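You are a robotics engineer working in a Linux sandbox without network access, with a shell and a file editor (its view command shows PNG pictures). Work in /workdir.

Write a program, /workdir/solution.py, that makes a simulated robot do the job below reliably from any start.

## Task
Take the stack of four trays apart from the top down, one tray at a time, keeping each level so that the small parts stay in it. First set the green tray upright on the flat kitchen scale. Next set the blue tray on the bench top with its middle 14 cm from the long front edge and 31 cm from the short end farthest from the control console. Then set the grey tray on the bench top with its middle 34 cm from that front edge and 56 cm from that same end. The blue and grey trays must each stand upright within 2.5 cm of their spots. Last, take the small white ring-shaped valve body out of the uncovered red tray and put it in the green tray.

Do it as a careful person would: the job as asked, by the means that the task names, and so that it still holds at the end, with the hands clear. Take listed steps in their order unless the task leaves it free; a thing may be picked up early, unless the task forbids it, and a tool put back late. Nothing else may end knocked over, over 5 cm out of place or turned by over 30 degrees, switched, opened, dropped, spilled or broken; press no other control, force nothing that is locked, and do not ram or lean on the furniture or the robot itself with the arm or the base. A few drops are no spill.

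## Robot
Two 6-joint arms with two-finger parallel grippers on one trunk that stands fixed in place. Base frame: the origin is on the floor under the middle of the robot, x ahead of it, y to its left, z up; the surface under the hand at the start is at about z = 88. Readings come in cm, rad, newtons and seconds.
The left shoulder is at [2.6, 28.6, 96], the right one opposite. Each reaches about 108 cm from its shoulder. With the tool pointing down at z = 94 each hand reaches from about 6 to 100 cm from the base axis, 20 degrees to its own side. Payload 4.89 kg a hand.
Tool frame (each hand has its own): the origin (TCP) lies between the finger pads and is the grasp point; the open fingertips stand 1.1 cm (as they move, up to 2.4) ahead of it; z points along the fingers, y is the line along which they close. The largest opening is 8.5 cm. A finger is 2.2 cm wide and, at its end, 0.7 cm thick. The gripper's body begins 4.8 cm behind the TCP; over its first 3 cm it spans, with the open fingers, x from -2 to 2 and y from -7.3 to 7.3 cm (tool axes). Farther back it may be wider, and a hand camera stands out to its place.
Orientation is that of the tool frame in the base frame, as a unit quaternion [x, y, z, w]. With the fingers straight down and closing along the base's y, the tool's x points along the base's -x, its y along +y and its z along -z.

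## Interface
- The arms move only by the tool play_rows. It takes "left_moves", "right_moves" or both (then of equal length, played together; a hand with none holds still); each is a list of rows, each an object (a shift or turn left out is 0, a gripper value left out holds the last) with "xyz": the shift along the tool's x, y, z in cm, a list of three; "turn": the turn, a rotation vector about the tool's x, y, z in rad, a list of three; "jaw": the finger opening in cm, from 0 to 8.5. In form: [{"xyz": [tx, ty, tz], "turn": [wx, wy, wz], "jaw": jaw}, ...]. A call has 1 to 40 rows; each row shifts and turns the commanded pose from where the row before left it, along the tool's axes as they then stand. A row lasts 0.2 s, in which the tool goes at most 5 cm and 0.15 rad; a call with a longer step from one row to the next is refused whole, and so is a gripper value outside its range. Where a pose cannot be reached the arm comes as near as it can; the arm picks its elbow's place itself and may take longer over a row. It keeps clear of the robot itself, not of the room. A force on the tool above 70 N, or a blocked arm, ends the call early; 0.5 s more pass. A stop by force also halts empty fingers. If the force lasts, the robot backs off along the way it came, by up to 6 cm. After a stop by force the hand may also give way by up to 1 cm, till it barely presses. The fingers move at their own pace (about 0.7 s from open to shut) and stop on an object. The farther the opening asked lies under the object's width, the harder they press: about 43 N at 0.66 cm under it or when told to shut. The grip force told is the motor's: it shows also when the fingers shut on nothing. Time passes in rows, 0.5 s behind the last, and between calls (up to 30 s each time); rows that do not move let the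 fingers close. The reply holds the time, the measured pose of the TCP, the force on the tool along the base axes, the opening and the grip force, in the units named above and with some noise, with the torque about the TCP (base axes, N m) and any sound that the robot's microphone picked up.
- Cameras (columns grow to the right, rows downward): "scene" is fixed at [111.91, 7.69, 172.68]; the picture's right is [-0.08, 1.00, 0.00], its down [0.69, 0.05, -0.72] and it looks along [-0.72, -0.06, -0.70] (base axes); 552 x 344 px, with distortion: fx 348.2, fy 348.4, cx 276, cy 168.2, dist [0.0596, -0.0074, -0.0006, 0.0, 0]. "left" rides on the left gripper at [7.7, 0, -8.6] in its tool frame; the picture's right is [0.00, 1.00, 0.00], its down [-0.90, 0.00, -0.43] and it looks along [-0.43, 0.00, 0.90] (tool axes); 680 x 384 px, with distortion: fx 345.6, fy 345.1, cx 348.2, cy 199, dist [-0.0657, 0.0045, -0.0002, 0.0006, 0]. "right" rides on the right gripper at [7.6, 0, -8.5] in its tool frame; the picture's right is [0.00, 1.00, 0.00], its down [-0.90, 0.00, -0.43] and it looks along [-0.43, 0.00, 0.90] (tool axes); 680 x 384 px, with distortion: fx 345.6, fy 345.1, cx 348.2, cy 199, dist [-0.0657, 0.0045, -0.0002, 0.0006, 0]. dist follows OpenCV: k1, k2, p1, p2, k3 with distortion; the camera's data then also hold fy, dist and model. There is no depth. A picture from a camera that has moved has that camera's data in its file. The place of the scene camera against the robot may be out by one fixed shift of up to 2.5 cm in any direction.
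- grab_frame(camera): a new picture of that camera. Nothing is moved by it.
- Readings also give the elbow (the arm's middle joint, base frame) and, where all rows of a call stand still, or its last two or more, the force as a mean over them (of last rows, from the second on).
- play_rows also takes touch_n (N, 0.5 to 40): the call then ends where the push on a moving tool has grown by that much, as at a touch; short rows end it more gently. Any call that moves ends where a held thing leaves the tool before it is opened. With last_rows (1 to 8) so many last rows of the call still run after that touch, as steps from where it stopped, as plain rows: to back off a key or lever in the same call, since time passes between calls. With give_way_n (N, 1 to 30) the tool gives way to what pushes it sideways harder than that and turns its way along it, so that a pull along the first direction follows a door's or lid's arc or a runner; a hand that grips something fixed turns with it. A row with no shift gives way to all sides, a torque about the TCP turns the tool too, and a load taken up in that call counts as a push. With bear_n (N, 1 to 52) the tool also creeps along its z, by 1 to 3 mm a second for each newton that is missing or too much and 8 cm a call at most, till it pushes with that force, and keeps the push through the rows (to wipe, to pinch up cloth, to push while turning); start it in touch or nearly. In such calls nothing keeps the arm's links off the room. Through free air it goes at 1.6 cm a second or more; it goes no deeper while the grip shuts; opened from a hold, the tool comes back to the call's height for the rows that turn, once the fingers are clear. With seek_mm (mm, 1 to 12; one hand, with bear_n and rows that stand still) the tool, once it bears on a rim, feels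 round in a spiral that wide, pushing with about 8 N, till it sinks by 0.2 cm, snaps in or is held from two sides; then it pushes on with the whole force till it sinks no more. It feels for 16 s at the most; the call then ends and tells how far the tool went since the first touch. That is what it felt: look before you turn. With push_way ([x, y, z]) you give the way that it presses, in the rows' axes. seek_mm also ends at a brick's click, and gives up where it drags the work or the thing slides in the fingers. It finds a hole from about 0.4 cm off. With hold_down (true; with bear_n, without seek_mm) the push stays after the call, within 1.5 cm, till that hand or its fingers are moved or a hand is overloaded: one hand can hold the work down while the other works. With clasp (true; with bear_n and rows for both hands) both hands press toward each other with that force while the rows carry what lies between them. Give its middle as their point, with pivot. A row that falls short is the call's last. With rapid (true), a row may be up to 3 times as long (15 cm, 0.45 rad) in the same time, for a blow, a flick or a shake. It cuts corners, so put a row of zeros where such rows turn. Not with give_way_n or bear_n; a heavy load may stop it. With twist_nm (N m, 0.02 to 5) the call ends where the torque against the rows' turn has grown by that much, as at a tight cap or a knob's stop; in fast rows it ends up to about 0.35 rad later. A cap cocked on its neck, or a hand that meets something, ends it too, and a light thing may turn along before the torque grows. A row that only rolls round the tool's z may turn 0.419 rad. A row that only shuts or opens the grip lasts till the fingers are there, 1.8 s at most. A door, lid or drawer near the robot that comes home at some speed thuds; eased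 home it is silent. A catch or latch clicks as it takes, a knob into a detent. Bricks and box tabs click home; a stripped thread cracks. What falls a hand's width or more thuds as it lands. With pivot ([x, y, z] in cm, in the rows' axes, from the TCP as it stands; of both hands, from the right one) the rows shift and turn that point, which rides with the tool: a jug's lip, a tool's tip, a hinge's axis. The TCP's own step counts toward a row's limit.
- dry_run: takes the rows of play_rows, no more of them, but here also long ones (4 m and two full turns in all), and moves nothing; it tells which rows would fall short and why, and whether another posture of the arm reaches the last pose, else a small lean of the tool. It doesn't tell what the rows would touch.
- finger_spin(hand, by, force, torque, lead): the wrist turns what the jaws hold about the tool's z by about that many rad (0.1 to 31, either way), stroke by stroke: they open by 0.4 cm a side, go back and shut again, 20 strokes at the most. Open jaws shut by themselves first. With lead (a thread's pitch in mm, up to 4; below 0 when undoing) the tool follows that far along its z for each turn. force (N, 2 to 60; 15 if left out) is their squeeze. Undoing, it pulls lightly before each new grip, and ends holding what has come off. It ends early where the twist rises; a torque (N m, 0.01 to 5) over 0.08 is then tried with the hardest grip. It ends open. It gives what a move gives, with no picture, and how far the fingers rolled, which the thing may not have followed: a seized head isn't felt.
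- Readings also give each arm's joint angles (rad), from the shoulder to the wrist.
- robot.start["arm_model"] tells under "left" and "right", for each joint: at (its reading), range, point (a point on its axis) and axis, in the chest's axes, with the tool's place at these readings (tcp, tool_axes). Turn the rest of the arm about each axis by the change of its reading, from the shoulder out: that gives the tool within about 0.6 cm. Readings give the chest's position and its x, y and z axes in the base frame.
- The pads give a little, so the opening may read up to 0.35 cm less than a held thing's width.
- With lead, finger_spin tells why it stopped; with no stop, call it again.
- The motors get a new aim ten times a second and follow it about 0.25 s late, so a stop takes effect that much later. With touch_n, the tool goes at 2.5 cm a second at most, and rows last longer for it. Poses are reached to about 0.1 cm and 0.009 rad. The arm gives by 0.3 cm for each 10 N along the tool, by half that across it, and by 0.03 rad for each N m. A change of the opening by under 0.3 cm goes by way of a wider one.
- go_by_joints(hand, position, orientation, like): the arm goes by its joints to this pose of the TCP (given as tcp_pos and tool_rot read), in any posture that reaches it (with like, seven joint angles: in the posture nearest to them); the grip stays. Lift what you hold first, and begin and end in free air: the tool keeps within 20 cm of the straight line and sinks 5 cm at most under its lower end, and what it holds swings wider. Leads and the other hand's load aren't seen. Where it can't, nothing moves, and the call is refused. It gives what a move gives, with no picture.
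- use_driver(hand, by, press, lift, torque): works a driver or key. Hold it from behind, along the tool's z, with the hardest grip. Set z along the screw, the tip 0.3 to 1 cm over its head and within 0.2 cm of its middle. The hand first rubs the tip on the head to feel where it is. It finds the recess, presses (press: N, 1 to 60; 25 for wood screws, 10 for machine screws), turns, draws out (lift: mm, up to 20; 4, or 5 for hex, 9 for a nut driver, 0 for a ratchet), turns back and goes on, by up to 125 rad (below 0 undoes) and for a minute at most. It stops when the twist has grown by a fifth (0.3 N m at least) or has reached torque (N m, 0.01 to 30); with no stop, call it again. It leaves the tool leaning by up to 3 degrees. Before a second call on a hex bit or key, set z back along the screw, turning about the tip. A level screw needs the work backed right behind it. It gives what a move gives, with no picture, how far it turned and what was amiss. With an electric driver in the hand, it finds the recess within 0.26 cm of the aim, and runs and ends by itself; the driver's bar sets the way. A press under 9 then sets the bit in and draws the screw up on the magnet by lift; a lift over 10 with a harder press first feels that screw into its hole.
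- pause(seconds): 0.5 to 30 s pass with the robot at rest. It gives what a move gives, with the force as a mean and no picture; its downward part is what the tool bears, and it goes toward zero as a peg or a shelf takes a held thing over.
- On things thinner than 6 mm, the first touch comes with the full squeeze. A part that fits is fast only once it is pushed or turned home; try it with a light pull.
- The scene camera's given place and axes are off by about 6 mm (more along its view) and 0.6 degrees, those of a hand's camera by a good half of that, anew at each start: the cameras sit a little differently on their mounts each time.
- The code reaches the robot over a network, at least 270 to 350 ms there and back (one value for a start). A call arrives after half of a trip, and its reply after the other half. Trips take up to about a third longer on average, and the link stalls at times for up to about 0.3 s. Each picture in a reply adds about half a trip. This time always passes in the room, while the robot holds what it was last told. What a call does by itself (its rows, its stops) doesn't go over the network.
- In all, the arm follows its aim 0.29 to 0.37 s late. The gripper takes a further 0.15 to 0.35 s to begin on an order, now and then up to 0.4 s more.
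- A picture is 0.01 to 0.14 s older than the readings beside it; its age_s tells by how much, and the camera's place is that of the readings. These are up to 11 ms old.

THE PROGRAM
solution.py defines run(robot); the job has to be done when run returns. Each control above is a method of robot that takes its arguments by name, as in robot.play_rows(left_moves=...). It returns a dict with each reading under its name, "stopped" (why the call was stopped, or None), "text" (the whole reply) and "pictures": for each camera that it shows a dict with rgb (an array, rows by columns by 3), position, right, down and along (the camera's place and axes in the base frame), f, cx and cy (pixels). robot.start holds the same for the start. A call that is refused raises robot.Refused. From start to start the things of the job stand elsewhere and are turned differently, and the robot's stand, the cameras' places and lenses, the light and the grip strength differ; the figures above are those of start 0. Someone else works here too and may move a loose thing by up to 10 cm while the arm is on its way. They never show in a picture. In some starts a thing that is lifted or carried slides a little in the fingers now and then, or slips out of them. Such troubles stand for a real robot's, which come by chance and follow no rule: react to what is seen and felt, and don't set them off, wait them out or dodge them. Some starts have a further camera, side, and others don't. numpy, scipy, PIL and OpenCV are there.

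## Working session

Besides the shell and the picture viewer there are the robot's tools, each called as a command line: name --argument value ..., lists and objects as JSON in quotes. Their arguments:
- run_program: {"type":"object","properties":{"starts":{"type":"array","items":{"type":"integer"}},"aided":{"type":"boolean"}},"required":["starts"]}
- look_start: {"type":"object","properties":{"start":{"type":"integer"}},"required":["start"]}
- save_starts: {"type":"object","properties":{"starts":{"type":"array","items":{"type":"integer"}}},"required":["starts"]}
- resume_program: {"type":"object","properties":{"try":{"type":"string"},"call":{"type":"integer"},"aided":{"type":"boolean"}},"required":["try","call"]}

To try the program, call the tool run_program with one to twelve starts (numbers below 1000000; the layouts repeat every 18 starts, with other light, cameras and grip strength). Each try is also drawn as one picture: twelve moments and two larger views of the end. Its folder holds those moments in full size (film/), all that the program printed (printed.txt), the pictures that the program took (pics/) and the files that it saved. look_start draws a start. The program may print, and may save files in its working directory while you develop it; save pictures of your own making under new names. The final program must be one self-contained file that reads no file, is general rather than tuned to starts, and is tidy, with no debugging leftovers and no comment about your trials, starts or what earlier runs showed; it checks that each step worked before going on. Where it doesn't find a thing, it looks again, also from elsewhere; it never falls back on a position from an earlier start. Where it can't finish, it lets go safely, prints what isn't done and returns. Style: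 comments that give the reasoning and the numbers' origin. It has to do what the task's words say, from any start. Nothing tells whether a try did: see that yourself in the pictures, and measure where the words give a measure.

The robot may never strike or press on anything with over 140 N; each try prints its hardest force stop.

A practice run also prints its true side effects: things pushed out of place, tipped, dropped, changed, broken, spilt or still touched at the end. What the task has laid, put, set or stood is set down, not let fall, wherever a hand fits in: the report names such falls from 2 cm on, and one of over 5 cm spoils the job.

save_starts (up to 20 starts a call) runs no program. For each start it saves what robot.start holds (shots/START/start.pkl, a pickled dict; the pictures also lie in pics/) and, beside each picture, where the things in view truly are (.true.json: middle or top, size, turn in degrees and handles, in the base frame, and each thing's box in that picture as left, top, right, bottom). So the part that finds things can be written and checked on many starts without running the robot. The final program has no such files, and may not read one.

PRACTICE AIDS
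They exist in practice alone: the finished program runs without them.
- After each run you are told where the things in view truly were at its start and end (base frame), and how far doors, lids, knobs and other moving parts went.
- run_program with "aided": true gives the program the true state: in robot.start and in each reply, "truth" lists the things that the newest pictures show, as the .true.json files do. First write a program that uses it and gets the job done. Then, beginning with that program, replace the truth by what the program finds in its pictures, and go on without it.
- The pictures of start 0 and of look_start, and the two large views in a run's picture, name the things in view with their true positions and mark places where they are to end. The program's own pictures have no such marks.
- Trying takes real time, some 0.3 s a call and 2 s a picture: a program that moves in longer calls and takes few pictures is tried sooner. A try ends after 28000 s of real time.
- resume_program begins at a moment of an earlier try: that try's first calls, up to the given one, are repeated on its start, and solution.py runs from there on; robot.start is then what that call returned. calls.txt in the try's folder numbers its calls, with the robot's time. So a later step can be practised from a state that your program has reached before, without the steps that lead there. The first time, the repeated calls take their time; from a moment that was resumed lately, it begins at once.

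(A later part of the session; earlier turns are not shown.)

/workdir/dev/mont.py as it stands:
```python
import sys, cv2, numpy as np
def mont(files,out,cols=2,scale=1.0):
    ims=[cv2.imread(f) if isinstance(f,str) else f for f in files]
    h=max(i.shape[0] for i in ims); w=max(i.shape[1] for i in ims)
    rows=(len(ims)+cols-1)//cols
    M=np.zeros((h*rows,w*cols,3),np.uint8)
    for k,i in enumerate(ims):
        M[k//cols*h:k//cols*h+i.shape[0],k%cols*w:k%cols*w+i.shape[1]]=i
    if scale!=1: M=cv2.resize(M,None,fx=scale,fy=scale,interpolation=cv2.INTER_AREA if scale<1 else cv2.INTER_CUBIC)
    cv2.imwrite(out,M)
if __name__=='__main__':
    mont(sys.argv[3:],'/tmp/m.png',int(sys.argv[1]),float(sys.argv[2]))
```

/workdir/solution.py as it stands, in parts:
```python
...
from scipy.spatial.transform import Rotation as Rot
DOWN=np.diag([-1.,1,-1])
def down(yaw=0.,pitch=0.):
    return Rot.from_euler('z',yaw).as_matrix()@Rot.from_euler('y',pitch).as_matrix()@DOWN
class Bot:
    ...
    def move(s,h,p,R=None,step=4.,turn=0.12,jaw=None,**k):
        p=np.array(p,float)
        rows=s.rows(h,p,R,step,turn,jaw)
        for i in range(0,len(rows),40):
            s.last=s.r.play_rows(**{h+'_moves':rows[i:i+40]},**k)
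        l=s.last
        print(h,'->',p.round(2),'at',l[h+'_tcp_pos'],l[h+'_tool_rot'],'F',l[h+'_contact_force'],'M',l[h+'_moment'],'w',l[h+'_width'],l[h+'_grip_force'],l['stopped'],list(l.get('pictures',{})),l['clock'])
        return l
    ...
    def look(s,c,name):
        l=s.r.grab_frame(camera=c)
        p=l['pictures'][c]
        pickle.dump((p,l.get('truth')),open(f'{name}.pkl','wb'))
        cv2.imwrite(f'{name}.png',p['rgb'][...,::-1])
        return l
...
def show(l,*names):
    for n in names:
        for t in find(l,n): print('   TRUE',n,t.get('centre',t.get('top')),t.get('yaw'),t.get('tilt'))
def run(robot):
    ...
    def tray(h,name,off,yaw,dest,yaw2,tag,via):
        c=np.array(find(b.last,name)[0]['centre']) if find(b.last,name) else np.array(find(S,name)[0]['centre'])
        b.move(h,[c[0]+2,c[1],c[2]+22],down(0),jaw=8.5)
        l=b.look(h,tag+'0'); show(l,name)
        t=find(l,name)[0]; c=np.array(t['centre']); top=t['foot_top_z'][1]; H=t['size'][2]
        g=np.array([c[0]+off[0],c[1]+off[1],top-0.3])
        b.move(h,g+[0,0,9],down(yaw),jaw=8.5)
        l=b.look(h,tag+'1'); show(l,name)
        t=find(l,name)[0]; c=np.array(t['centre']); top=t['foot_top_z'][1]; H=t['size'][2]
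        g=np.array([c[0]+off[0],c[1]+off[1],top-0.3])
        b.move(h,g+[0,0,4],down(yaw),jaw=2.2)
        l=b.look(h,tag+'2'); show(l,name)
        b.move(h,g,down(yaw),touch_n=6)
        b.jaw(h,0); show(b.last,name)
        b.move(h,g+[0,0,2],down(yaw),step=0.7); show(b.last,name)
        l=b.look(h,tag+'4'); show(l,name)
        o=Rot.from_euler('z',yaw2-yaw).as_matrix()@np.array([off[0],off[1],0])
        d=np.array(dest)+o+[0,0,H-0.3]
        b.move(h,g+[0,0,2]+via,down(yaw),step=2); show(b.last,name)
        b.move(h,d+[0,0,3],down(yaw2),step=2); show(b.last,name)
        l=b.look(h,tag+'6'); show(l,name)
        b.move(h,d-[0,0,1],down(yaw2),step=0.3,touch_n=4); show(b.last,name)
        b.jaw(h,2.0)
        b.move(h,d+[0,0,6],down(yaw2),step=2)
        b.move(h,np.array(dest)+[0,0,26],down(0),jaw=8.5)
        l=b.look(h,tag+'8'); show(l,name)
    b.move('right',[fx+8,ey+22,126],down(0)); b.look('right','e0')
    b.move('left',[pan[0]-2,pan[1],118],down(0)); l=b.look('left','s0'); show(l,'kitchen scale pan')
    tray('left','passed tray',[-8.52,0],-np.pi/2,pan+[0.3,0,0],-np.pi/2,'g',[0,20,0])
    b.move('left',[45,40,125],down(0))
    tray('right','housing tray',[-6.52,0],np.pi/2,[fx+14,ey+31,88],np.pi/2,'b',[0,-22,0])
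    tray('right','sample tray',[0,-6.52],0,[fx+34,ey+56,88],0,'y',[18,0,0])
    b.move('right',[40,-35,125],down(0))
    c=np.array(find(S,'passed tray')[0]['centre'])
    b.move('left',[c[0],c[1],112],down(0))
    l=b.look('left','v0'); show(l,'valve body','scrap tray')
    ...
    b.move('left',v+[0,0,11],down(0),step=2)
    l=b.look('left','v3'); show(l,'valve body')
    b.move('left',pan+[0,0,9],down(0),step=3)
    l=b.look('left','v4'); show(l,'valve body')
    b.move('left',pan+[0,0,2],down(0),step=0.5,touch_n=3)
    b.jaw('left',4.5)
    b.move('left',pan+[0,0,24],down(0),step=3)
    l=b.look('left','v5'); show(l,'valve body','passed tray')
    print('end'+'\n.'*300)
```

```bash
cd /workdir; python3 - <<'E'
s=open('solution.py').read()
s=s.replace("    print('end'+'\\n.'*300)\n","")
s=s.replace("DOWN=np.diag","import builtins\ndef print(*a):\n    with open('log.txt','a') as f: builtins.print(*a,file=f)\nDOWN=np.diag")
s=s.replace("    b.move('right',[fx+8,ey+22,126],down(0)); b.look('right','e0')\n","""    b.move('right',[30,-28,126],down(0)); b.look('right','e0')
    b.move('right',[48,-74,126],down(0)); b.look('right','e2')
    b.move('right',[44,-46,126],down(0)); b.look('right','e1')
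""")
s=s.replace("b.move(h,g+[0,0,2]+via,down(yaw),step=2); show(b.last,name)","b.move(h,g+[0,0,2]+via,down(yaw),step=2); show(b.look(h,tag+'5'),name,'kitchen scale pan')")
open('solution.py','w').write(s)
E
```

```text
(no output)
```

run_program --starts '[7,8,9,10,11,12,13,14,15,16,17]' --aided true

```text
start 7: the program ran to its end; ended at 149 s after 81 calls; force stops 0; side effects: none; picture: runs/006_start7/film.png
truly, at the start (base frame, cm): passed tray middle [42.0, -0.4, 103.5], turned 0.0 degrees; kitchen scale pan top [66.8, 38.6, 89.8], turned -90.0 degrees; housing tray middle [42.0, -0.4, 99.2], turned 0.0 degrees; bench top top [50.0, 40.0, 88.0], turned -90.0 degrees; sample tray middle [42.0, -0.4, 94.7], turned -90.0 degrees; connector housing middle [44.8, -5.6, 98.1], turned 3.0 degrees; connector housing middle [39.0, -5.6, 98.1], turned -9.0 degrees; connector housing middle [39.0, 4.4, 98.1], turned -2.0 degrees; valve body middle [46.0, -3.4, 94.0], turned -39.0 degrees; connector housing middle [44.8, 4.4, 98.1], turned -27.0 degrees; valve body middle [46.0, 2.6, 94.0], turned -56.0 degrees; scrap tray middle [42.0, -0.4, 90.2], turned 0.0 degrees; sponge middle [62.0, -23.0, 89.6]; nail brush middle [62.0, -32.0, 89.7], turned 5.0 degrees
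truly, at the end (base frame, cm): passed tray middle [67.1, 38.5, 91.8], turned 0.0 degrees; kitchen scale pan top [66.8, 38.6, 89.8], turned -90.0 degrees; housing tray middle [42.0, -25.0, 90.2], turned 0.0 degrees; bench top top [50.0, 40.0, 88.0], turned -90.0 degrees; sample tray middle [62.0, 0.0, 90.2], turned -90.0 degrees; valve body middle [66.9, 38.6, 91.2], turned -90.0 degrees; kitchen scale middle [65.0, 38.6, 88.9], turned -90.0 degrees; kitchen scale tare button middle [56.4, 33.1, 89.9], slid to -0.0 (shut 0.0, open 0.2); seal test button middle [71.5, 62.0, 94.5], slid to -0.0 (shut 0.0, open 0.4); sealing screw middle [76.7, 68.0, 113.8], turned to 0.0 degrees (shut 0.0, open 1980.0); pressure plate middle [77.0, 68.0, 102.9], slid to 0.0 (shut 0.0, open 5.2); sealing pad middle [77.0, 68.0, 101.8], slid to -0.0 (shut 0.0, open 0.4); connector housing middle [39.0, -30.2, 89.1], turned -9.0 degrees; connector housing middle [44.8, -30.2, 89.1], turned 4.0 degrees; connector housing middle [39.0, -25.2, 89.1], turned 8.0 degrees; connector housing middle [44.8, -25.2, 89.1], turned -15.0 degrees
truly, parts that move: kitchen scale tare button slides from 0 (shut) to 2 (open) mm: -0 at the start, -0 to -0 on the way, -0 at the end; sealing screw turns from 0 (shut) to 1980 (open) degrees: 0 at the start, 0 to 0 on the way, 0 at the end; seal test button slides from 0 (shut) to 4 (open) mm: -0 at the start, -0 to -0 on the way, -0 at the end; sealing pad slides from 0 (shut) to 4 (open) mm: -0 at the start, -0 to -0 on the way, -0 at the end; pressure plate slides from 0 (shut) to 52 (open) mm: 0 at the start, 0 to 0 on the way, 0 at the end

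start 8: the program ran to its end; ended at 148 s after 81 calls; force stops 0; side effects: none; picture: runs/006_start8/film.png
truly, at the start (base frame, cm): passed tray middle [47.0, 3.4, 103.5], turned 0.0 degrees; kitchen scale pan top [71.8, 42.4, 89.8], turned -90.0 degrees; housing tray middle [47.0, 3.4, 99.2], turned 0.0 degrees; bench top top [55.0, 35.0, 88.0], turned -90.0 degrees; sample tray middle [47.0, 3.4, 94.7], turned -90.0 degrees; valve body middle [47.0, 3.4, 89.4], turned -90.0 degrees; connector housing middle [44.0, -1.8, 98.1], turned -9.0 degrees; connector housing middle [49.8, -1.8, 98.1], turned 3.0 degrees; connector housing middle [44.0, 3.2, 98.1], turned 8.0 degrees; connector housing middle [49.8, 3.2, 98.1], turned -15.0 degrees; connector housing middle [44.0, 8.2, 98.1], turned -2.0 degrees; connector housing middle [49.8, 8.2, 98.1], turned -27.0 degrees; scrap tray middle [47.0, 3.4, 90.2], turned 0.0 degrees
truly, at the end (base frame, cm): passed tray middle [72.0, 42.5, 91.8], turned 0.0 degrees; kitchen scale pan top [71.8, 42.4, 89.8], turned -90.0 degrees; housing tray middle [47.0, -30.1, 90.2], turned 0.0 degrees; bench top top [55.0, 35.0, 88.0], turned -90.0 degrees; sample tray middle [67.1, -5.0, 90.2], turned -90.0 degrees; valve body middle [71.8, 42.4, 91.2], turned -89.0 degrees; sealing screw middle [81.7, 63.0, 113.8], turned to 0.0 degrees (shut 0.0, open 1980.0); seal test button middle [76.5, 57.0, 94.5], slid to -0.0 (shut 0.0, open 0.4); kitchen scale middle [70.0, 42.4, 88.9], turned -90.0 degrees; pressure plate middle [82.0, 63.0, 102.9], slid to 0.0 (shut 0.0, open 5.2); sealing pad middle [82.0, 63.0, 101.8], slid to -0.0 (shut 0.0, open 0.4); kitchen scale tare button middle [61.4, 36.9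, 89.9], slid to -0.0 (shut 0.0, open 0.2); connector housing middle [44.0, -35.3, 89.1], turned -9.0 degrees; connector housing middle [44.0, -30.3, 89.1], turned 8.0 degrees; connector housing middle [49.8, -35.3, 89.1], turned 3.0 degrees; connector housing middle [44.0, -25.3, 89.1], turned -2.0 degrees
truly, parts that move: sealing screw turns from 0 (shut) to 1980 (open) degrees: 0 at the start, 0 to 0 on the way, 0 at the end; pressure plate slides from 0 (shut) to 52 (open) mm: 0 at the start, 0 to 0 on the way, 0 at the end; seal test button slides from 0 (shut) to 4 (open) mm: -0 at the start, -0 to -0 on the way, -0 at the end; right press button slides from 0 (shut) to 4 (open) mm: -0 at the start, -0 to -0 on the way, -0 at the end; sealing pad slides from 0 (shut) to 4 (open) mm: -0 at the start, -0 to -0 on the way, -0 at the end; kitchen scale tare button slides from 0 (shut) to 2 (open) mm: -0 at the start, -0 to -0 on the way, -0 at the end

start 9: the program ran to its end; ended at 152 s after 81 calls; force stops 0; side effects: none; picture: runs/006_start9/film.png
truly, at the start (base frame, cm): passed tray middle [46.7, 5.0, 103.5], turned 0.0 degrees; kitchen scale pan top [71.5, 44.0, 89.8], turned -90.0 degrees; housing tray middle [46.7, 5.0, 99.2], turned 0.0 degrees; bench top top [60.0, 40.0, 88.0], turned -90.0 degrees; sample tray middle [46.7, 5.0, 94.7], turned -90.0 degrees; connector housing middle [43.7, -0.2, 98.1], turned -9.0 degrees; connector housing middle [49.5, -0.2, 98.1], turned 3.0 degrees; connector housing middle [43.7, 9.8, 98.1], turned -2.0 degrees; connector housing middle [49.5, 9.8, 98.1], turned -27.0 degrees; valve body middle [50.7, 2.0, 94.0], turned -39.0 degrees; valve body middle [50.7, 8.0, 94.0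], turned -56.0 degrees; scrap tray middle [46.7, 5.0, 90.2], turned 0.0 degrees
truly, at the end (base frame, cm): passed tray middle [71.6, 44.0, 91.8], turned 0.0 degrees; kitchen scale pan top [71.5, 44.0, 89.8], turned -90.0 degrees; housing tray middle [51.9, -24.9, 90.2], turned 0.0 degrees; bench top top [60.0, 40.0, 88.0], turned -90.0 degrees; sample tray middle [72.0, 0.1, 90.2], turned -90.0 degrees; valve body middle [71.4, 44.0, 91.2], turned -90.0 degrees; kitchen scale middle [69.7, 44.0, 88.9], turned -90.0 degrees; kitchen scale tare button middle [61.1, 38.5, 89.9], slid to -0.0 (shut 0.0, open 0.2); seal test button middle [81.5, 62.0, 94.5], slid to -0.0 (shut 0.0, open 0.4); sealing screw middle [86.7, 68.0, 113.8], turned to 0.0 degrees (shut 0.0, open 1980.0); pressure plate middle [87.0, 68.0, 102.9], slid to 0.0 (shut 0.0, open 5.2); sealing pad middle [87.0, 68.0, 101.8], slid to -0.0 (shut 0.0, open 0.4); connector housing middle [48.9, -30.1, 89.1], turned -9.0 degrees; connector housing middle [48.9, -25.1, 89.1], turned 8.0 degrees; connector housing middle [54.7, -30.1, 89.1], turned 3.0 degrees; connector housing middle [48.9, -20.1, 89.1], turned -2.0 degrees
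truly, parts that move: sealing screw turns from 0 (shut) to 1980 (open) degrees: 0 at the start, 0 to 0 on the way, 0 at the end; kitchen scale tare button slides from 0 (shut) to 2 (open) mm: -0 at the start, -0 to -0 on the way, -0 at the end; seal test button slides from 0 (shut) to 4 (open) mm: -0 at the start, -0 to -0 on the way, -0 at the end; pressure plate slides from 0 (shut) to 52 (open) mm: 0 at the start, 0 to 0 on the way, 0 at the end; sealing pad slides from 0 (shut) to 4 (open) mm: -0 at the start, -0 to -0 on the way, -0 at the end; right press button slides from 0 (shut) to 4 (open) mm: -0 at the start, -0 to -0 on the way, -0 at the end

start 10: the program ran to its end; ended at 156 s after 81 calls; force stops 0; side effects: none; picture: runs/006_start10/film.png
truly, at the start (base frame, cm): passed tray middle [43.8, 0.0, 103.5], turned 0.0 degrees; kitchen scale pan top [68.6, 39.0, 89.8], turned -90.0 degrees; housing tray middle [43.8, 0.0, 99.2], turned 0.0 degrees; bench top top [55.0, 35.0, 88.0], turned -90.0 degrees; sample tray middle [43.8, 0.0, 94.7], turned -90.0 degrees; connector housing middle [40.8, -5.2, 98.1], turned -9.0 degrees; connector housing middle [46.6, 4.8, 98.1], turned -27.0 degrees; connector housing middle [46.6, -5.2, 98.1], turned 3.0 degrees; connector housing middle [40.8, 4.8, 98.1], turned -2.0 degrees; valve body middle [47.8, 3.0, 94.0], turned -56.0 degrees; valve body middle [47.8, -3.0, 94.0], turned -39.0 degrees; scrap tray middle [43.8, 0.0, 90.2], turned 0.0 degrees; kitchen scale tare button middle [58.2, 33.5, 89.9], slid to -0.0 (shut 0.0, open 0.2)
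truly, at the end (base frame, cm): passed tray middle [68.8, 39.3, 91.8], turned 0.0 degrees; kitchen scale pan top [68.6, 39.0, 89.8], turned -90.0 degrees; housing tray middle [47.0, -30.2, 90.2], turned 0.0 degrees; bench top top [55.0, 35.0, 88.0], turned -90.0 degrees; sample tray middle [66.9, -4.9, 90.2], turned -90.0 degrees; valve body middle [68.6, 38.7, 91.2], turned -91.0 degrees; kitchen scale middle [66.8, 39.0, 88.9], turned -90.0 degrees; kitchen scale tare button middle [58.2, 33.5, 89.9], slid to -0.0 (shut 0.0, open 0.2); sealing screw middle [81.7, 63.0, 113.8], turned to 0.0 degrees (shut 0.0, open 1980.0); seal test button middle [76.5, 57.0, 94.5], slid to -0.0 (shut 0.0, open 0.4); pressure plate middle [82.0, 63.0, 102.9], slid to 0.0 (shut 0.0, open 5.2); sealing pad middle [82.0, 63.0, 101.8], slid to -0.0 (shut 0.0, open 0.4); connector housing middle [44.0, -35.4, 89.1], turned -9.0 degrees; connector housing middle [44.0, -30.4, 89.1], turned 8.0 degrees; connector housing middle [49.8, -35.4, 89.1], turned 3.0 degrees; connector housing middle [49.8, -30.4, 89.1], turned -15.0 degrees
truly, parts that move: kitchen scale tare button slides from 0 (shut) to 2 (open) mm: -0 at the start, -0 to -0 on the way, -0 at the end; sealing screw turns from 0 (shut) to 1980 (open) degrees: 0 at the start, 0 to 0 on the way, 0 at the end; seal test button slides from 0 (shut) to 4 (open) mm: -0 at the start, -0 to -0 on the way, -0 at the end; pressure plate slides from 0 (shut) to 52 (open) mm: 0 at the start, 0 to 0 on the way, 0 at the end; sealing pad slides from 0 (shut) to 4 (open) mm: -0 at the start, -0 to -0 on the way, -0 at the end; right press button slides from 0 (shut) to 4 (open) mm: -0 at the start, -0 to -0 on the way, -0 at the end

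start 11: the program ran to its end; ended at 146 s after 81 calls; force stops 0; side effects: none; picture: runs/006_start11/film.png
truly, at the start (base frame, cm): passed tray middle [47.0, 6.8, 103.5], turned 0.0 degrees; kitchen scale pan top [71.8, 45.8, 89.8], turned -90.0 degrees; housing tray middle [47.0, 6.8, 99.2], turned 0.0 degrees; bench top top [55.0, 35.0, 88.0], turned -90.0 degrees; sample tray middle [47.0, 6.8, 94.7], turned -90.0 degrees; connector housing middle [49.8, 11.6, 98.1], turned -27.0 degrees; connector housing middle [44.0, 11.6, 98.1], turned -2.0 degrees; kitchen scale tare button middle [61.4, 40.3, 89.9], slid to -0.0 (shut 0.0, open 0.2); connector housing middle [44.0, 1.6, 98.1], turned -9.0 degrees; valve body middle [51.0, 9.8, 94.0], turned -56.0 degrees; connector housing middle [49.8, 1.6, 98.1], turned 3.0 degrees; valve body middle [51.0, 3.8, 94.0], turned -39.0 degrees; kitchen scale middle [70.0, 45.8, 88.9], turned -90.0 degrees; scrap tray middle [47.0, 6.8, 90.2], turned 0.0 degrees; sealing screw middle [81.7, 63.0, 113.8], turned to 0.0 degrees (shut 0.0, open 1980.0)
truly, at the end (base frame, cm): passed tray middle [72.2, 45.7, 91.8], turned 0.0 degrees; kitchen scale pan top [71.8, 45.8, 89.8], turned -90.0 degrees; housing tray middle [47.1, -30.1, 90.2], turned 0.0 degrees; bench top top [55.0, 35.0, 88.0], turned -90.0 degrees; sample tray middle [67.0, -5.0, 90.2], turned -90.0 degrees; valve body middle [71.8, 45.8, 91.2], turned -90.0 degrees; sealing screw middle [81.7, 63.0, 113.8], turned to 0.0 degrees (shut 0.0, open 1980.0); pressure plate middle [82.0, 63.0, 102.9], slid to 0.0 (shut 0.0, open 5.2); seal test button middle [76.5, 57.0, 94.5], slid to -0.0 (shut 0.0, open 0.4); sealing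 pad middle [82.0, 63.0, 101.8], slid to -0.0 (shut 0.0, open 0.4); kitchen scale middle [70.0, 45.8, 88.9], turned -90.0 degrees; kitchen scale tare button middle [61.4, 40.3, 89.9], slid to -0.0 (shut 0.0, open 0.2); connector housing middle [44.1, -35.3, 89.1], turned -9.0 degrees; connector housing middle [44.1, -30.3, 89.1], turned 7.0 degrees; connector housing middle [49.9, -35.3, 89.1], turned 3.0 degrees; connector housing middle [44.2, -25.3, 89.1], turned -2.0 degrees
truly, parts that move: kitchen scale tare button slides from 0 (shut) to 2 (open) mm: -0 at the start, -0 to -0 on the way, -0 at the end; sealing screw turns from 0 (shut) to 1980 (open) degrees: 0 at the start, 0 to 0 on the way, 0 at the end; seal test button slides from 0 (shut) to 4 (open) mm: -0 at the start, -0 to -0 on the way, -0 at the end; right press button slides from 0 (shut) to 4 (open) mm: -0 at the start, -0 to -0 on the way, -0 at the end; pressure plate slides from 0 (shut) to 52 (open) mm: 0 at the start, 0 to 0 on the way, 0 at the end; sealing pad slides from 0 (shut) to 4 (open) mm: -0 at the start, -0 to -0 on the way, -0 at the end

start 12: the program ran to its end; ended at 149 s after 81 calls; force stops 0; side effects: none; picture: runs/006_start12/film.png
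truly, at the start (base frame, cm): passed tray middle [48.2, 5.0, 103.5], turned 0.0 degrees; kitchen scale pan top [73.0, 44.0, 89.8], turned -90.0 degrees; housing tray middle [48.2, 5.0, 99.2], turned 0.0 degrees; bench top top [60.0, 40.0, 88.0], turned -90.0 degrees; sample tray middle [48.2, 5.0, 94.7], turned -90.0 degrees; connector housing middle [45.2, -0.2, 98.1], turned -9.0 degrees; connector housing middle [51.0, -0.2, 98.1], turned 3.0 degrees; connector housing middle [45.2, 9.8, 98.1], turned -2.0 degrees; connector housing middle [51.0, 9.8, 98.1], turned -27.0 degrees; valve body middle [52.2, 2.0, 94.0], turned -39.0 degrees; valve body middle [52.2, 8.0, 94.0], turned -56.0 degrees; scrap tray middle [48.2, 5.0, 90.2], turned 0.0 degrees
truly, at the end (base frame, cm): passed tray middle [73.4, 43.9, 91.8], turned 0.0 degrees; kitchen scale pan top [73.0, 44.0, 89.8], turned -90.0 degrees; housing tray middle [52.1, -25.0, 90.2], turned 0.0 degrees; bench top top [60.0, 40.0, 88.0], turned -90.0 degrees; sample tray middle [72.0, 0.0, 90.2], turned -90.0 degrees; valve body middle [73.0, 44.1, 91.2], turned -90.0 degrees; kitchen scale middle [71.2, 44.0, 88.9], turned -90.0 degrees; kitchen scale tare button middle [62.6, 38.5, 89.9], slid to -0.0 (shut 0.0, open 0.2); sealing screw middle [86.7, 68.0, 113.8], turned to 0.0 degrees (shut 0.0, open 1980.0); seal test button middle [81.5, 62.0, 94.5], slid to -0.0 (shut 0.0, open 0.4); pressure plate middle [87.0, 68.0, 102.9], slid to 0.0 (shut 0.0, open 5.2); sealing pad middle [87.0, 68.0, 101.8], slid to -0.0 (shut 0.0, open 0.4); connector housing middle [49.2, -30.2, 89.1], turned -9.0 degrees; connector housing middle [49.1, -25.2, 89.1], turned 8.0 degrees; connector housing middle [54.9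, -30.1, 89.1], turned 4.0 degrees; connector housing middle [49.1, -20.2, 89.1], turned -1.0 degrees
truly, parts that move: sealing screw turns from 0 (shut) to 1980 (open) degrees: 0 at the start, 0 to 0 on the way, 0 at the end; kitchen scale tare button slides from 0 (shut) to 2 (open) mm: -0 at the start, -0 to -0 on the way, -0 at the end; seal test button slides from 0 (shut) to 4 (open) mm: -0 at the start, -0 to -0 on the way, -0 at the end; pressure plate slides from 0 (shut) to 52 (open) mm: 0 at the start, 0 to 0 on the way, 0 at the end; sealing pad slides from 0 (shut) to 4 (open) mm: -0 at the start, -0 to -0 on the way, -0 at the end; right press button slides from 0 (shut) to 4 (open) mm: -0 at the start, -0 to -0 on the way, -0 at the end

start 13: the program ran to its end; ended at 148 s after 81 calls; force stops 0; side effects: none; picture: runs/006_start13/film.png
truly, at the start (base frame, cm): passed tray middle [39.0, 5.0, 103.5], turned 0.0 degrees; kitchen scale pan top [63.8, 44.0, 89.8], turned -90.0 degrees; housing tray middle [39.0, 5.0, 99.2], turned 0.0 degrees; bench top top [55.0, 40.0, 88.0], turned -90.0 degrees; sample tray middle [39.0, 5.0, 94.7], turned -90.0 degrees; connector housing middle [41.8, 9.8, 98.1], turned -27.0 degrees; connector housing middle [36.0, 9.8, 98.1], turned -2.0 degrees; connector housing middle [36.0, -0.2, 98.1], turned -9.0 degrees; connector housing middle [41.8, -0.2, 98.1], turned 3.0 degrees; valve body middle [43.0, 8.0, 94.0], turned -56.0 degrees; valve body middle [43.0, 2.0, 94.0], turned -39.0 degrees; scrap tray middle [39.0, 5.0, 90.2], turned 0.0 degrees; kitchen scale tare button middle [53.4, 38.5, 89.9], slid to -0.0 (shut 0.0, open 0.2)
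truly, at the end (base frame, cm): passed tray middle [64.2, 44.2, 91.8], turned 0.0 degrees; kitchen scale pan top [63.8, 44.0, 89.8], turned -90.0 degrees; housing tray middle [47.0, -25.0, 90.2], turned 0.0 degrees; bench top top [55.0, 40.0, 88.0], turned -90.0 degrees; sample tray middle [66.9, -0.1, 90.2], turned -90.0 degrees; valve body middle [63.9, 44.0, 91.2], turned -90.0 degrees; kitchen scale middle [62.0, 44.0, 88.9], turned -90.0 degrees; kitchen scale tare button middle [53.4, 38.5, 89.9], slid to -0.0 (shut 0.0, open 0.2); seal test button middle [76.5, 62.0, 94.5], slid to -0.0 (shut 0.0, open 0.4); sealing screw middle [81.7, 68.0, 113.8], turned to 0.0 degrees (shut 0.0, open 1980.0); pressure plate middle [82.0, 68.0, 102.9], slid to 0.0 (shut 0.0, open 5.2); sealing pad middle [82.0, 68.0, 101.8], slid to -0.0 (shut 0.0, open 0.4); connector housing middle [44.0, -30.2, 89.1], turned -9.0 degrees; connector housing middle [44.0, -25.2, 89.1], turned 8.0 degrees; connector housing middle [49.8, -30.2, 89.1], turned 3.0 degrees; connector housing middle [49.8, -25.2, 89.1], turned -15.0 degrees
truly, parts that move: kitchen scale tare button slides from 0 (shut) to 2 (open) mm: -0 at the start, -0 to -0 on the way, -0 at the end; sealing screw turns from 0 (shut) to 1980 (open) degrees: 0 at the start, 0 to 0 on the way, 0 at the end; seal test button slides from 0 (shut) to 4 (open) mm: -0 at the start, -0 to -0 on the way, -0 at the end; pressure plate slides from 0 (shut) to 52 (open) mm: 0 at the start, 0 to 0 on the way, 0 at the end; sealing pad slides from 0 (shut) to 4 (open) mm: -0 at the start, -0 to -0 on the way, -0 at the end

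start 14: the program ran to its end; ended at 152 s after 81 calls; force stops 0; side effects: none; picture: runs/006_start14/film.png
truly, at the start (base frame, cm): passed tray middle [47.0, 1.8, 103.5], turned 0.0 degrees; kitchen scale pan top [71.8, 40.8, 89.8], turned -90.0 degrees; housing tray middle [47.0, 1.8, 99.2], turned 0.0 degrees; bench top top [55.0, 30.0, 88.0], turned -90.0 degrees; sample tray middle [47.0, 1.8, 94.7], turned -90.0 degrees; connector housing middle [44.0, -3.4, 98.1], turned -9.0 degrees; connector housing middle [49.8, -3.4, 98.1], turned 3.0 degrees; connector housing middle [49.8, 1.6, 98.1], turned -15.0 degrees; valve body middle [51.0, -1.2, 94.0], turned -39.0 degrees; connector housing middle [44.0, 6.6, 98.1], turned -2.0 degrees; connector housing middle [49.8, 6.6, 98.1], turned -27.0 degrees; valve body middle [51.0, 4.8, 94.0], turned -56.0 degrees; scrap tray middle [47.0, 1.8, 90.2], turned 0.0 degrees; sponge middle [67.0, -33.0, 89.6]
truly, at the end (base frame, cm): passed tray middle [72.1, 40.7, 91.8], turned 0.0 degrees; kitchen scale pan top [71.8, 40.8, 89.8], turned -90.0 degrees; housing tray middle [46.9, -34.7, 90.2], turned 0.0 degrees; bench top top [55.0, 30.0, 88.0], turned -90.0 degrees; sample tray middle [67.1, -9.9, 90.2], turned -90.0 degrees; valve body middle [71.6, 41.1, 91.2], turned -90.0 degrees; sealing screw middle [81.7, 58.0, 113.8], turned to 0.0 degrees (shut 0.0, open 1980.0); pressure plate middle [82.0, 58.0, 102.9], slid to 0.0 (shut 0.0, open 5.2); seal test button middle [76.5, 52.0, 94.5], slid to -0.0 (shut 0.0, open 0.4); sealing pad middle [82.0, 58.0, 101.8], slid to -0.0 (shut 0.0, open 0.4); kitchen scale middle [70.0, 40.8, 88.9], turned -90.0 degrees; kitchen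 scale tare button middle [61.4, 35.3, 89.9], slid to -0.0 (shut 0.0, open 0.2); connector housing middle [43.9, -34.9, 89.1], turned 8.0 degrees; connector housing middle [43.9, -39.9, 89.1], turned -9.0 degrees; connector housing middle [43.9, -29.9, 89.1], turned -2.0 degrees; connector housing middle [49.7, -34.9, 89.1], turned -15.0 degrees
truly, parts that move: sealing screw turns from 0 (shut) to 1980 (open) degrees: 0 at the start, 0 to 0 on the way, 0 at the end; pressure plate slides from 0 (shut) to 52 (open) mm: 0 at the start, 0 to 0 on the way, 0 at the end; sealing pad slides from 0 (shut) to 4 (open) mm: -0 at the start, -0 to -0 on the way, -0 at the end; seal test button slides from 0 (shut) to 4 (open) mm: -0 at the start, -0 to -0 on the way, -0 at the end; kitchen scale tare button slides from 0 (shut) to 2 (open) mm: -0 at the start, -0 to -0 on the way, -0 at the end; right press button slides from 0 (shut) to 4 (open) mm: -0 at the start, -0 to -0 on the way, -0 at the end; press ram slides from 0 (shut) to 60 (open) mm: -0 at the start, -0 to -0 on the way, -0 at the end

start 15: the program ran to its end; ended at 150 s after 81 calls; force stops 0; side effects: none; picture: runs/006_start15/film.png
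truly, at the start (base frame, cm): passed tray middle [52.0, -4.3, 103.5], turned 0.0 degrees; kitchen scale pan top [76.8, 34.7, 89.8], turned -90.0 degrees; housing tray middle [52.0, -4.3, 99.2], turned 0.0 degrees; bench top top [60.0, 35.0, 88.0], turned -90.0 degrees; sample tray middle [52.0, -4.3, 94.7], turned -90.0 degrees; connector housing middle [49.0, -9.5, 98.1], turned -9.0 degrees; connector housing middle [54.8, -9.5, 98.1], turned 3.0 degrees; connector housing middle [49.0, 0.5, 98.1], turned -2.0 degrees; valve body middle [47.5, -7.3, 94.0], turned -73.0 degrees; connector housing middle [54.8, 0.5, 98.1], turned -27.0 degrees; valve body middle [56.0, -7.3, 94.0], turned -39.0 degrees; valve body middle [56.0, -1.3, 94.0], turned -56.0 degrees
truly, at the end (base frame, cm): passed tray middle [77.1, 34.7, 91.8], turned 0.0 degrees; kitchen scale pan top [76.8, 34.7, 89.8], turned -90.0 degrees; housing tray middle [52.0, -30.2, 90.2], turned 0.0 degrees; bench top top [60.0, 35.0, 88.0], turned -90.0 degrees; sample tray middle [71.9, -5.1, 90.2], turned -90.0 degrees; valve body middle [76.6, 34.7, 91.2], turned -90.0 degrees; kitchen scale middle [75.0, 34.7, 88.9], turned -90.0 degrees; kitchen scale tare button middle [66.4, 29.2, 89.9], slid to -0.0 (shut 0.0, open 0.2); seal test button middle [81.5, 57.0, 94.5], slid to -0.0 (shut 0.0, open 0.4); sealing screw middle [86.7, 63.0, 113.8], turned to 0.0 degrees (shut 0.0, open 1980.0); pressure plate middle [87.0, 63.0, 102.9], slid to 0.0 (shut 0.0, open 5.2); sealing pad middle [87.0, 63.0, 101.8], slid to -0.0 (shut 0.0, open 0.4); connector housing middle [49.0, -35.4, 89.1], turned -9.0 degrees; connector housing middle [49.0, -30.4, 89.1], turned 8.0 degrees; connector housing middle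 [49.0, -25.4, 89.1], turned -1.0 degrees; connector housing middle [54.8, -35.3, 89.1], turned 4.0 degrees
truly, parts that move: kitchen scale tare button slides from 0 (shut) to 2 (open) mm: -0 at the start, -0 to -0 on the way, -0 at the end; sealing screw turns from 0 (shut) to 1980 (open) degrees: 0 at the start, 0 to 0 on the way, 0 at the end; seal test button slides from 0 (shut) to 4 (open) mm: -0 at the start, -0 to -0 on the way, -0 at the end; pressure plate slides from 0 (shut) to 52 (open) mm: 0 at the start, 0 to 0 on the way, 0 at the end; sealing pad slides from 0 (shut) to 4 (open) mm: -0 at the start, -0 to -0 on the way, -0 at the end; right press button slides from 0 (shut) to 4 (open) mm: -0 at the start, -0 to -0 on the way, -0 at the end

start 16: the program ran to its end; ended at 154 s after 81 calls; force stops 0; side effects: none; picture: runs/006_start16/film.png
truly, at the start (base frame, cm): passed tray middle [47.0, -8.6, 103.5], turned 0.0 degrees; kitchen scale pan top [71.8, 30.4, 89.8], turned -90.0 degrees; housing tray middle [47.0, -8.6, 99.2], turned 0.0 degrees; bench top top [55.0, 30.0, 88.0], turned -90.0 degrees; sample tray middle [47.0, -8.6, 94.7], turned -90.0 degrees; connector housing middle [44.0, -13.8, 98.1], turned -9.0 degrees; connector housing middle [44.0, -3.8, 98.1], turned -2.0 degrees; connector housing middle [49.8, -13.8, 98.1], turned 3.0 degrees; connector housing middle [49.8, -3.8, 98.1], turned -27.0 degrees; valve body middle [51.0, -11.6, 94.0], turned -39.0 degrees; valve body middle [51.0, -5.6, 94.0], turned -56.0 degrees; scrap tray middle [47.0, -8.6, 90.2], turned 0.0 degrees; kitchen scale tare button middle [61.4, 24.9, 89.9], slid to -0.0 (shut 0.0, open 0.2)
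truly, at the end (base frame, cm): passed tray middle [72.1, 30.4, 91.8], turned 0.0 degrees; kitchen scale pan top [71.8, 30.4, 89.8], turned -90.0 degrees; housing tray middle [47.0, -34.8, 90.2], turned 0.0 degrees; bench top top [55.0, 30.0, 88.0], turned -90.0 degrees; sample tray middle [67.0, -10.1, 90.2], turned -90.0 degrees; valve body middle [71.9, 30.4, 91.2], turned -90.0 degrees; kitchen scale middle [70.0, 30.4, 88.9], turned -90.0 degrees; kitchen scale tare button middle [61.4, 24.9, 89.9], slid to -0.0 (shut 0.0, open 0.2); sealing screw middle [81.7, 58.0, 113.8], turned to 0.0 degrees (shut 0.0, open 1980.0); seal test button middle [76.5, 52.0, 94.5], slid to -0.0 (shut 0.0, open 0.4); pressure plate middle [82.0, 58.0, 102.9], slid to 0.0 (shut 0.0, open 5.2); sealing pad middle [82.0, 58.0, 101.8], slid to -0.0 (shut 0.0, open 0.4); connector housing middle [44.0, -35.0, 89.1], turned 8.0 degrees; connector housing middle [44.1, -40.0, 89.1], turned -10.0 degrees; connector housing middle [44.0, -30.0, 89.1], turned -1.0 degrees; connector housing middle [49.8, -35.0, 89.1], turned -15.0 degrees
truly, parts that move: kitchen scale tare button slides from 0 (shut) to 2 (open) mm: -0 at the start, -0 to -0 on the way, -0 at the end; sealing screw turns from 0 (shut) to 1980 (open) degrees: 0 at the start, 0 to 0 on the way, 0 at the end; seal test button slides from 0 (shut) to 4 (open) mm: -0 at the start, -0 to -0 on the way, -0 at the end; pressure plate slides from 0 (shut) to 52 (open) mm: 0 at the start, 0 to 0 on the way, 0 at the end; sealing pad slides from 0 (shut) to 4 (open) mm: -0 at the start, -0 to -0 on the way, -0 at the end; right press button slides from 0 (shut) to 4 (open) mm: -0 at the start, -0 to -0 on the way, -0 at the end

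start 17: the program ran to its end; ended at 148 s after 81 calls; force stops 0; side effects: none; picture: runs/006_start17/film.png
truly, at the start (base frame, cm): passed tray middle [47.0, -8.6, 103.5], turned 0.0 degrees; kitchen scale pan top [71.8, 30.4, 89.8], turned -90.0 degrees; housing tray middle [47.0, -8.6, 99.2], turned 0.0 degrees; bench top top [55.0, 30.0, 88.0], turned -90.0 degrees; sample tray middle [47.0, -8.6, 94.7], turned -90.0 degrees; connector housing middle [44.0, -13.8, 98.1], turned -9.0 degrees; connector housing middle [44.0, -3.8, 98.1], turned -2.0 degrees; connector housing middle [49.8, -3.8, 98.1], turned -27.0 degrees; connector housing middle [49.8, -13.8, 98.1], turned 3.0 degrees; valve body middle [51.0, -5.6, 94.0], turned -56.0 degrees; valve body middle [51.0, -11.6, 94.0], turned -39.0 degrees; kitchen scale tare button middle [61.4, 24.9, 89.9], slid to -0.0 (shut 0.0, open 0.2); scrap tray middle [47.0, -8.6, 90.2], turned 0.0 degrees
truly, at the end (base frame, cm): passed tray middle [72.2, 30.4, 91.8], turned 0.0 degrees; kitchen scale pan top [71.8, 30.4, 89.8], turned -90.0 degrees; housing tray middle [47.0, -35.1, 90.2], turned 0.0 degrees; bench top top [55.0, 30.0, 88.0], turned -90.0 degrees; sample tray middle [67.1, -10.0, 90.2], turned -90.0 degrees; valve body middle [71.7, 30.4, 91.2], turned -90.0 degrees; kitchen scale middle [70.0, 30.4, 88.9], turned -90.0 degrees; kitchen scale tare button middle [61.4, 24.9, 89.9], slid to -0.0 (shut 0.0, open 0.2); sealing screw middle [81.7, 58.0, 113.8], turned to 0.0 degrees (shut 0.0, open 1980.0); seal test button middle [76.5, 52.0, 94.5], slid to -0.0 (shut 0.0, open 0.4); pressure plate middle [82.0, 58.0, 102.9], slid to 0.0 (shut 0.0, open 5.2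); sealing pad middle [82.0, 58.0, 101.8], slid to -0.0 (shut 0.0, open 0.4); connector housing middle [44.0, -35.3, 89.1], turned 8.0 degrees; connector housing middle [44.0, -30.3, 89.1], turned -2.0 degrees; connector housing middle [44.0, -40.3, 89.1], turned -9.0 degrees; connector housing middle [49.8, -35.3, 89.1], turned -15.0 degrees
truly, parts that move: kitchen scale tare button slides from 0 (shut) to 2 (open) mm: -0 at the start, -0 to -0 on the way, -0 at the end; sealing screw turns from 0 (shut) to 1980 (open) degrees: 0 at the start, 0 to 0 on the way, 0 at the end; seal test button slides from 0 (shut) to 4 (open) mm: -0 at the start, -0 to -0 on the way, -0 at the end; pressure plate slides from 0 (shut) to 52 (open) mm: 0 at the start, 0 to 0 on the way, 0 at the end; sealing pad slides from 0 (shut) to 4 (open) mm: -0 at the start, -0 to -0 on the way, -0 at the end; right press button slides from 0 (shut) to 4 (open) mm: -0 at the start, -0 to -0 on the way, -0 at the end
```

```bash
cd /workdir; grep -h "stopped" runs/006*/log.txt | grep -v "changed by as much" | cut -c1-300; grep -c "changed by as much" runs/006*/log.txt | tr '\n' ' '; cd runs; python3 ../dev/mont.py 3 0.75 006_start7/e0.png 006_start7/e1.png 006_start7/e2.png 006_start12/e0.png 006_start12/e1.png 006_start12/e2.png 006_start14/e0.png 006_start14/e1.png 006_start14/e2.png 006_start14/s0.png 006_start14/g5.png 006_start14/g8.png
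```

```text
runs/006_start10/log.txt:4 runs/006_start11/log.txt:4 runs/006_start12/log.txt:4 runs/006_start13/log.txt:4 runs/006_start14/log.txt:4 runs/006_start15/log.txt:4 runs/006_start16/log.txt:4 runs/006_start17/log.txt:4 runs/006_start7/log.txt:4 runs/006_start8/log.txt:4 runs/006_start9/log.txt:4 
```

View /tmp/m.png

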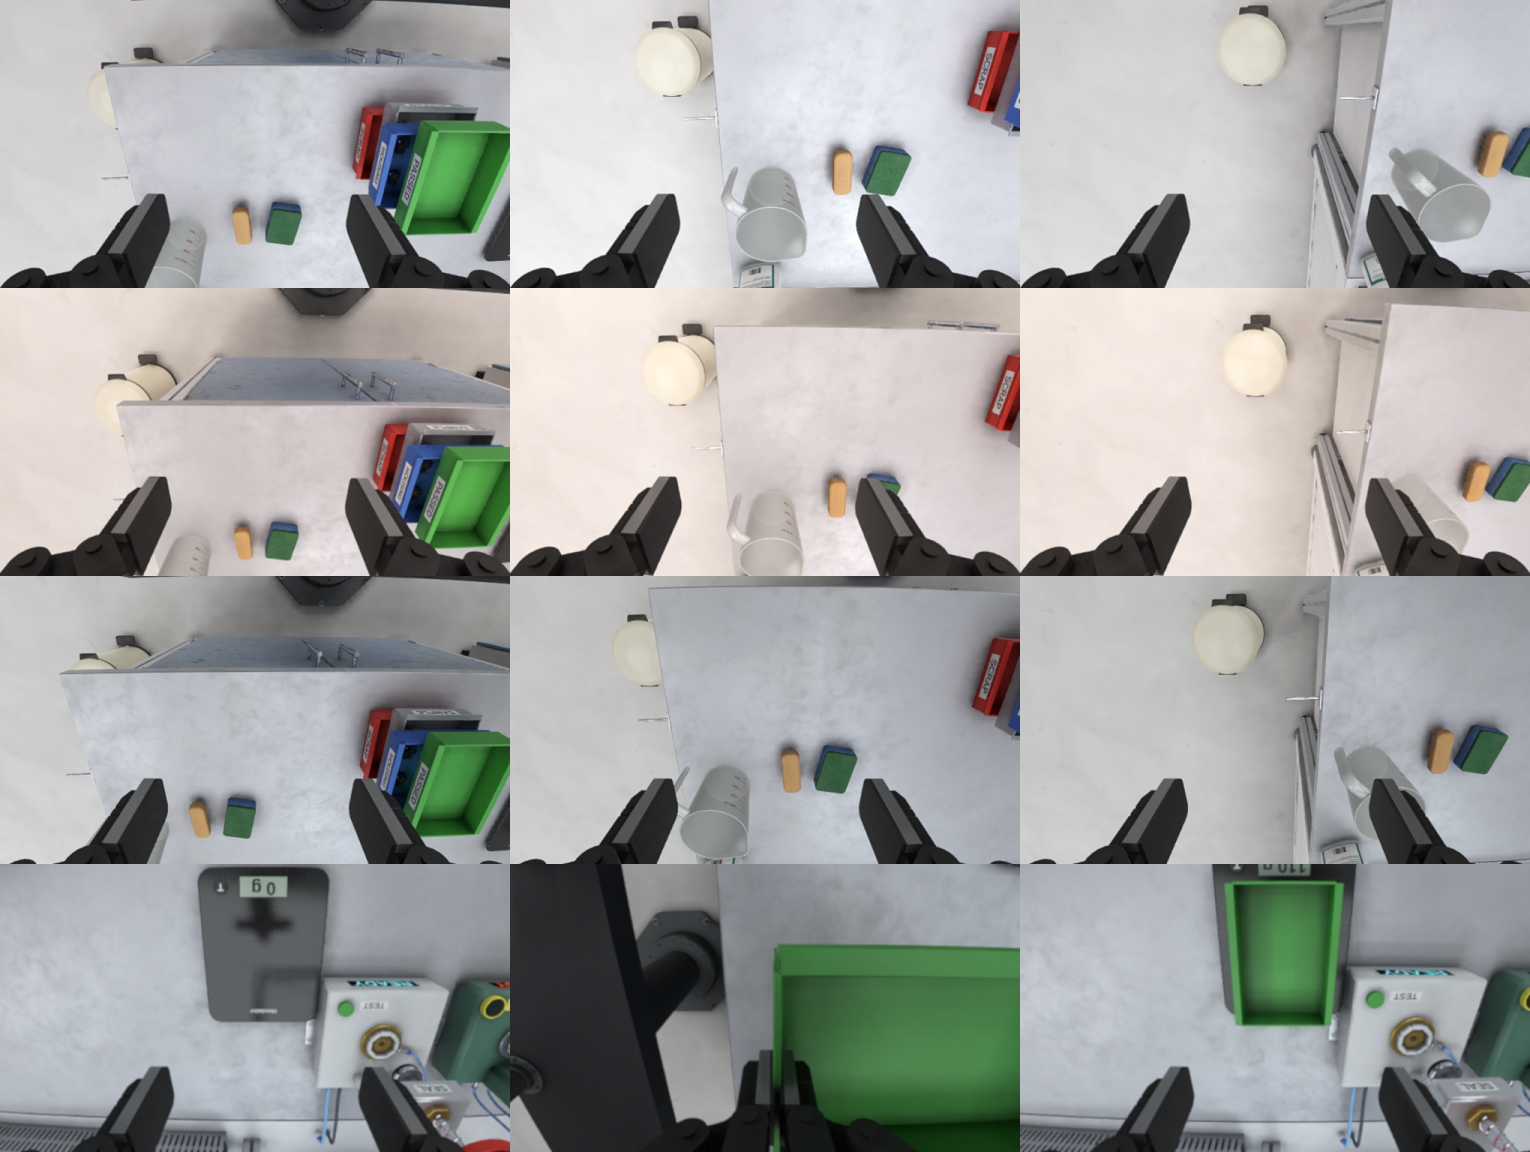

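```bash
cd /workdir; cat > dev/cam0.py <<'E'
import numpy as np, cv2, pickle
class View:
    def __init__(s,p):
        s.rgb=p['rgb']; s.pos=np.array(p['position'],float)
        s.R=np.array([p['right'],p['down'],p['along']],float)
        s.f=np.array([p['f'],p.get('fy',p['f'])]); s.c=np.array([p['cx'],p['cy']]); s.dist=np.array(p.get('dist',np.zeros(5)),float)
    def project(s,P):
        q=(np.asarray(P,float)-s.pos)@s.R.T
        z=np.maximum(q[...,2],1e-3); x=q[...,0]/z; y=q[...,1]/z
        k1,k2,p1,p2,k3=s.dist; r2=x*x+y*y; g=1+r2*(k1+r2*(k2+r2*k3))
        uv=np.stack([x*g+2*p1*x*y+p2*(r2+2*x*x), y*g+p1*(r2+2*y*y)+2*p2*x*y],-1)*s.f+s.c
        uv[r2>2.2]=-1000
        return uv
    def top(s,c,half,z,res):
        xs=np.arange(-half[0],half[0],res); ys=np.arange(-half[1],half[1],res)
        X,Y=np.meshgrid(xs+c[0],ys+c[1],indexing='ij')
        uv=s.project(np.stack([X,Y,np.full_like(X,z)],-1)).astype(np.float32)
        return cv2.remap(s.rgb,uv[...,0],uv[...,1],cv2.INTER_CUBIC)
def load(run,tag):
    p,t=pickle.load(open(f'/workdir/runs/{run}/{tag}.pkl','rb'))
    return p,(t if isinstance(t,list) or t is None else t['things'])
def truth(t,name): return [x for x in t if x['name']==name]
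E
cat > /tmp/a.py <<'E'
import sys; sys.path.insert(0,'/workdir/dev')
from cam0 import *; from mont import mont
ims=[]
for run,tag,name in [('004_start4','g1','passed tray'),('004_start4','b1','housing tray'),('004_start4','y8','sample tray'),('004_start4','v1','scrap tray'),('006_start14','s0','kitchen scale'),('006_start12','s0','kitchen scale')]:
    p,t=load(run,tag); o=truth(t,name)[0]
    im=View(p).top(o['centre'],(12,12),o['foot_top_z'][1],0.045)[...,::-1].copy()
    for k in range(-12,13):
        q=int(round((k+12)/0.045)); L=14 if k%5==0 else 6
        cv2.line(im,(q,262-L),(q,262+L),(0,255,255),1); cv2.line(im,(262-L,q),(262+L,q),(0,255,255),1)
    ims.append(im)
mont(ims,'/tmp/m.png',3)
E
python3 /tmp/a.py
```

```text
(no output)
```

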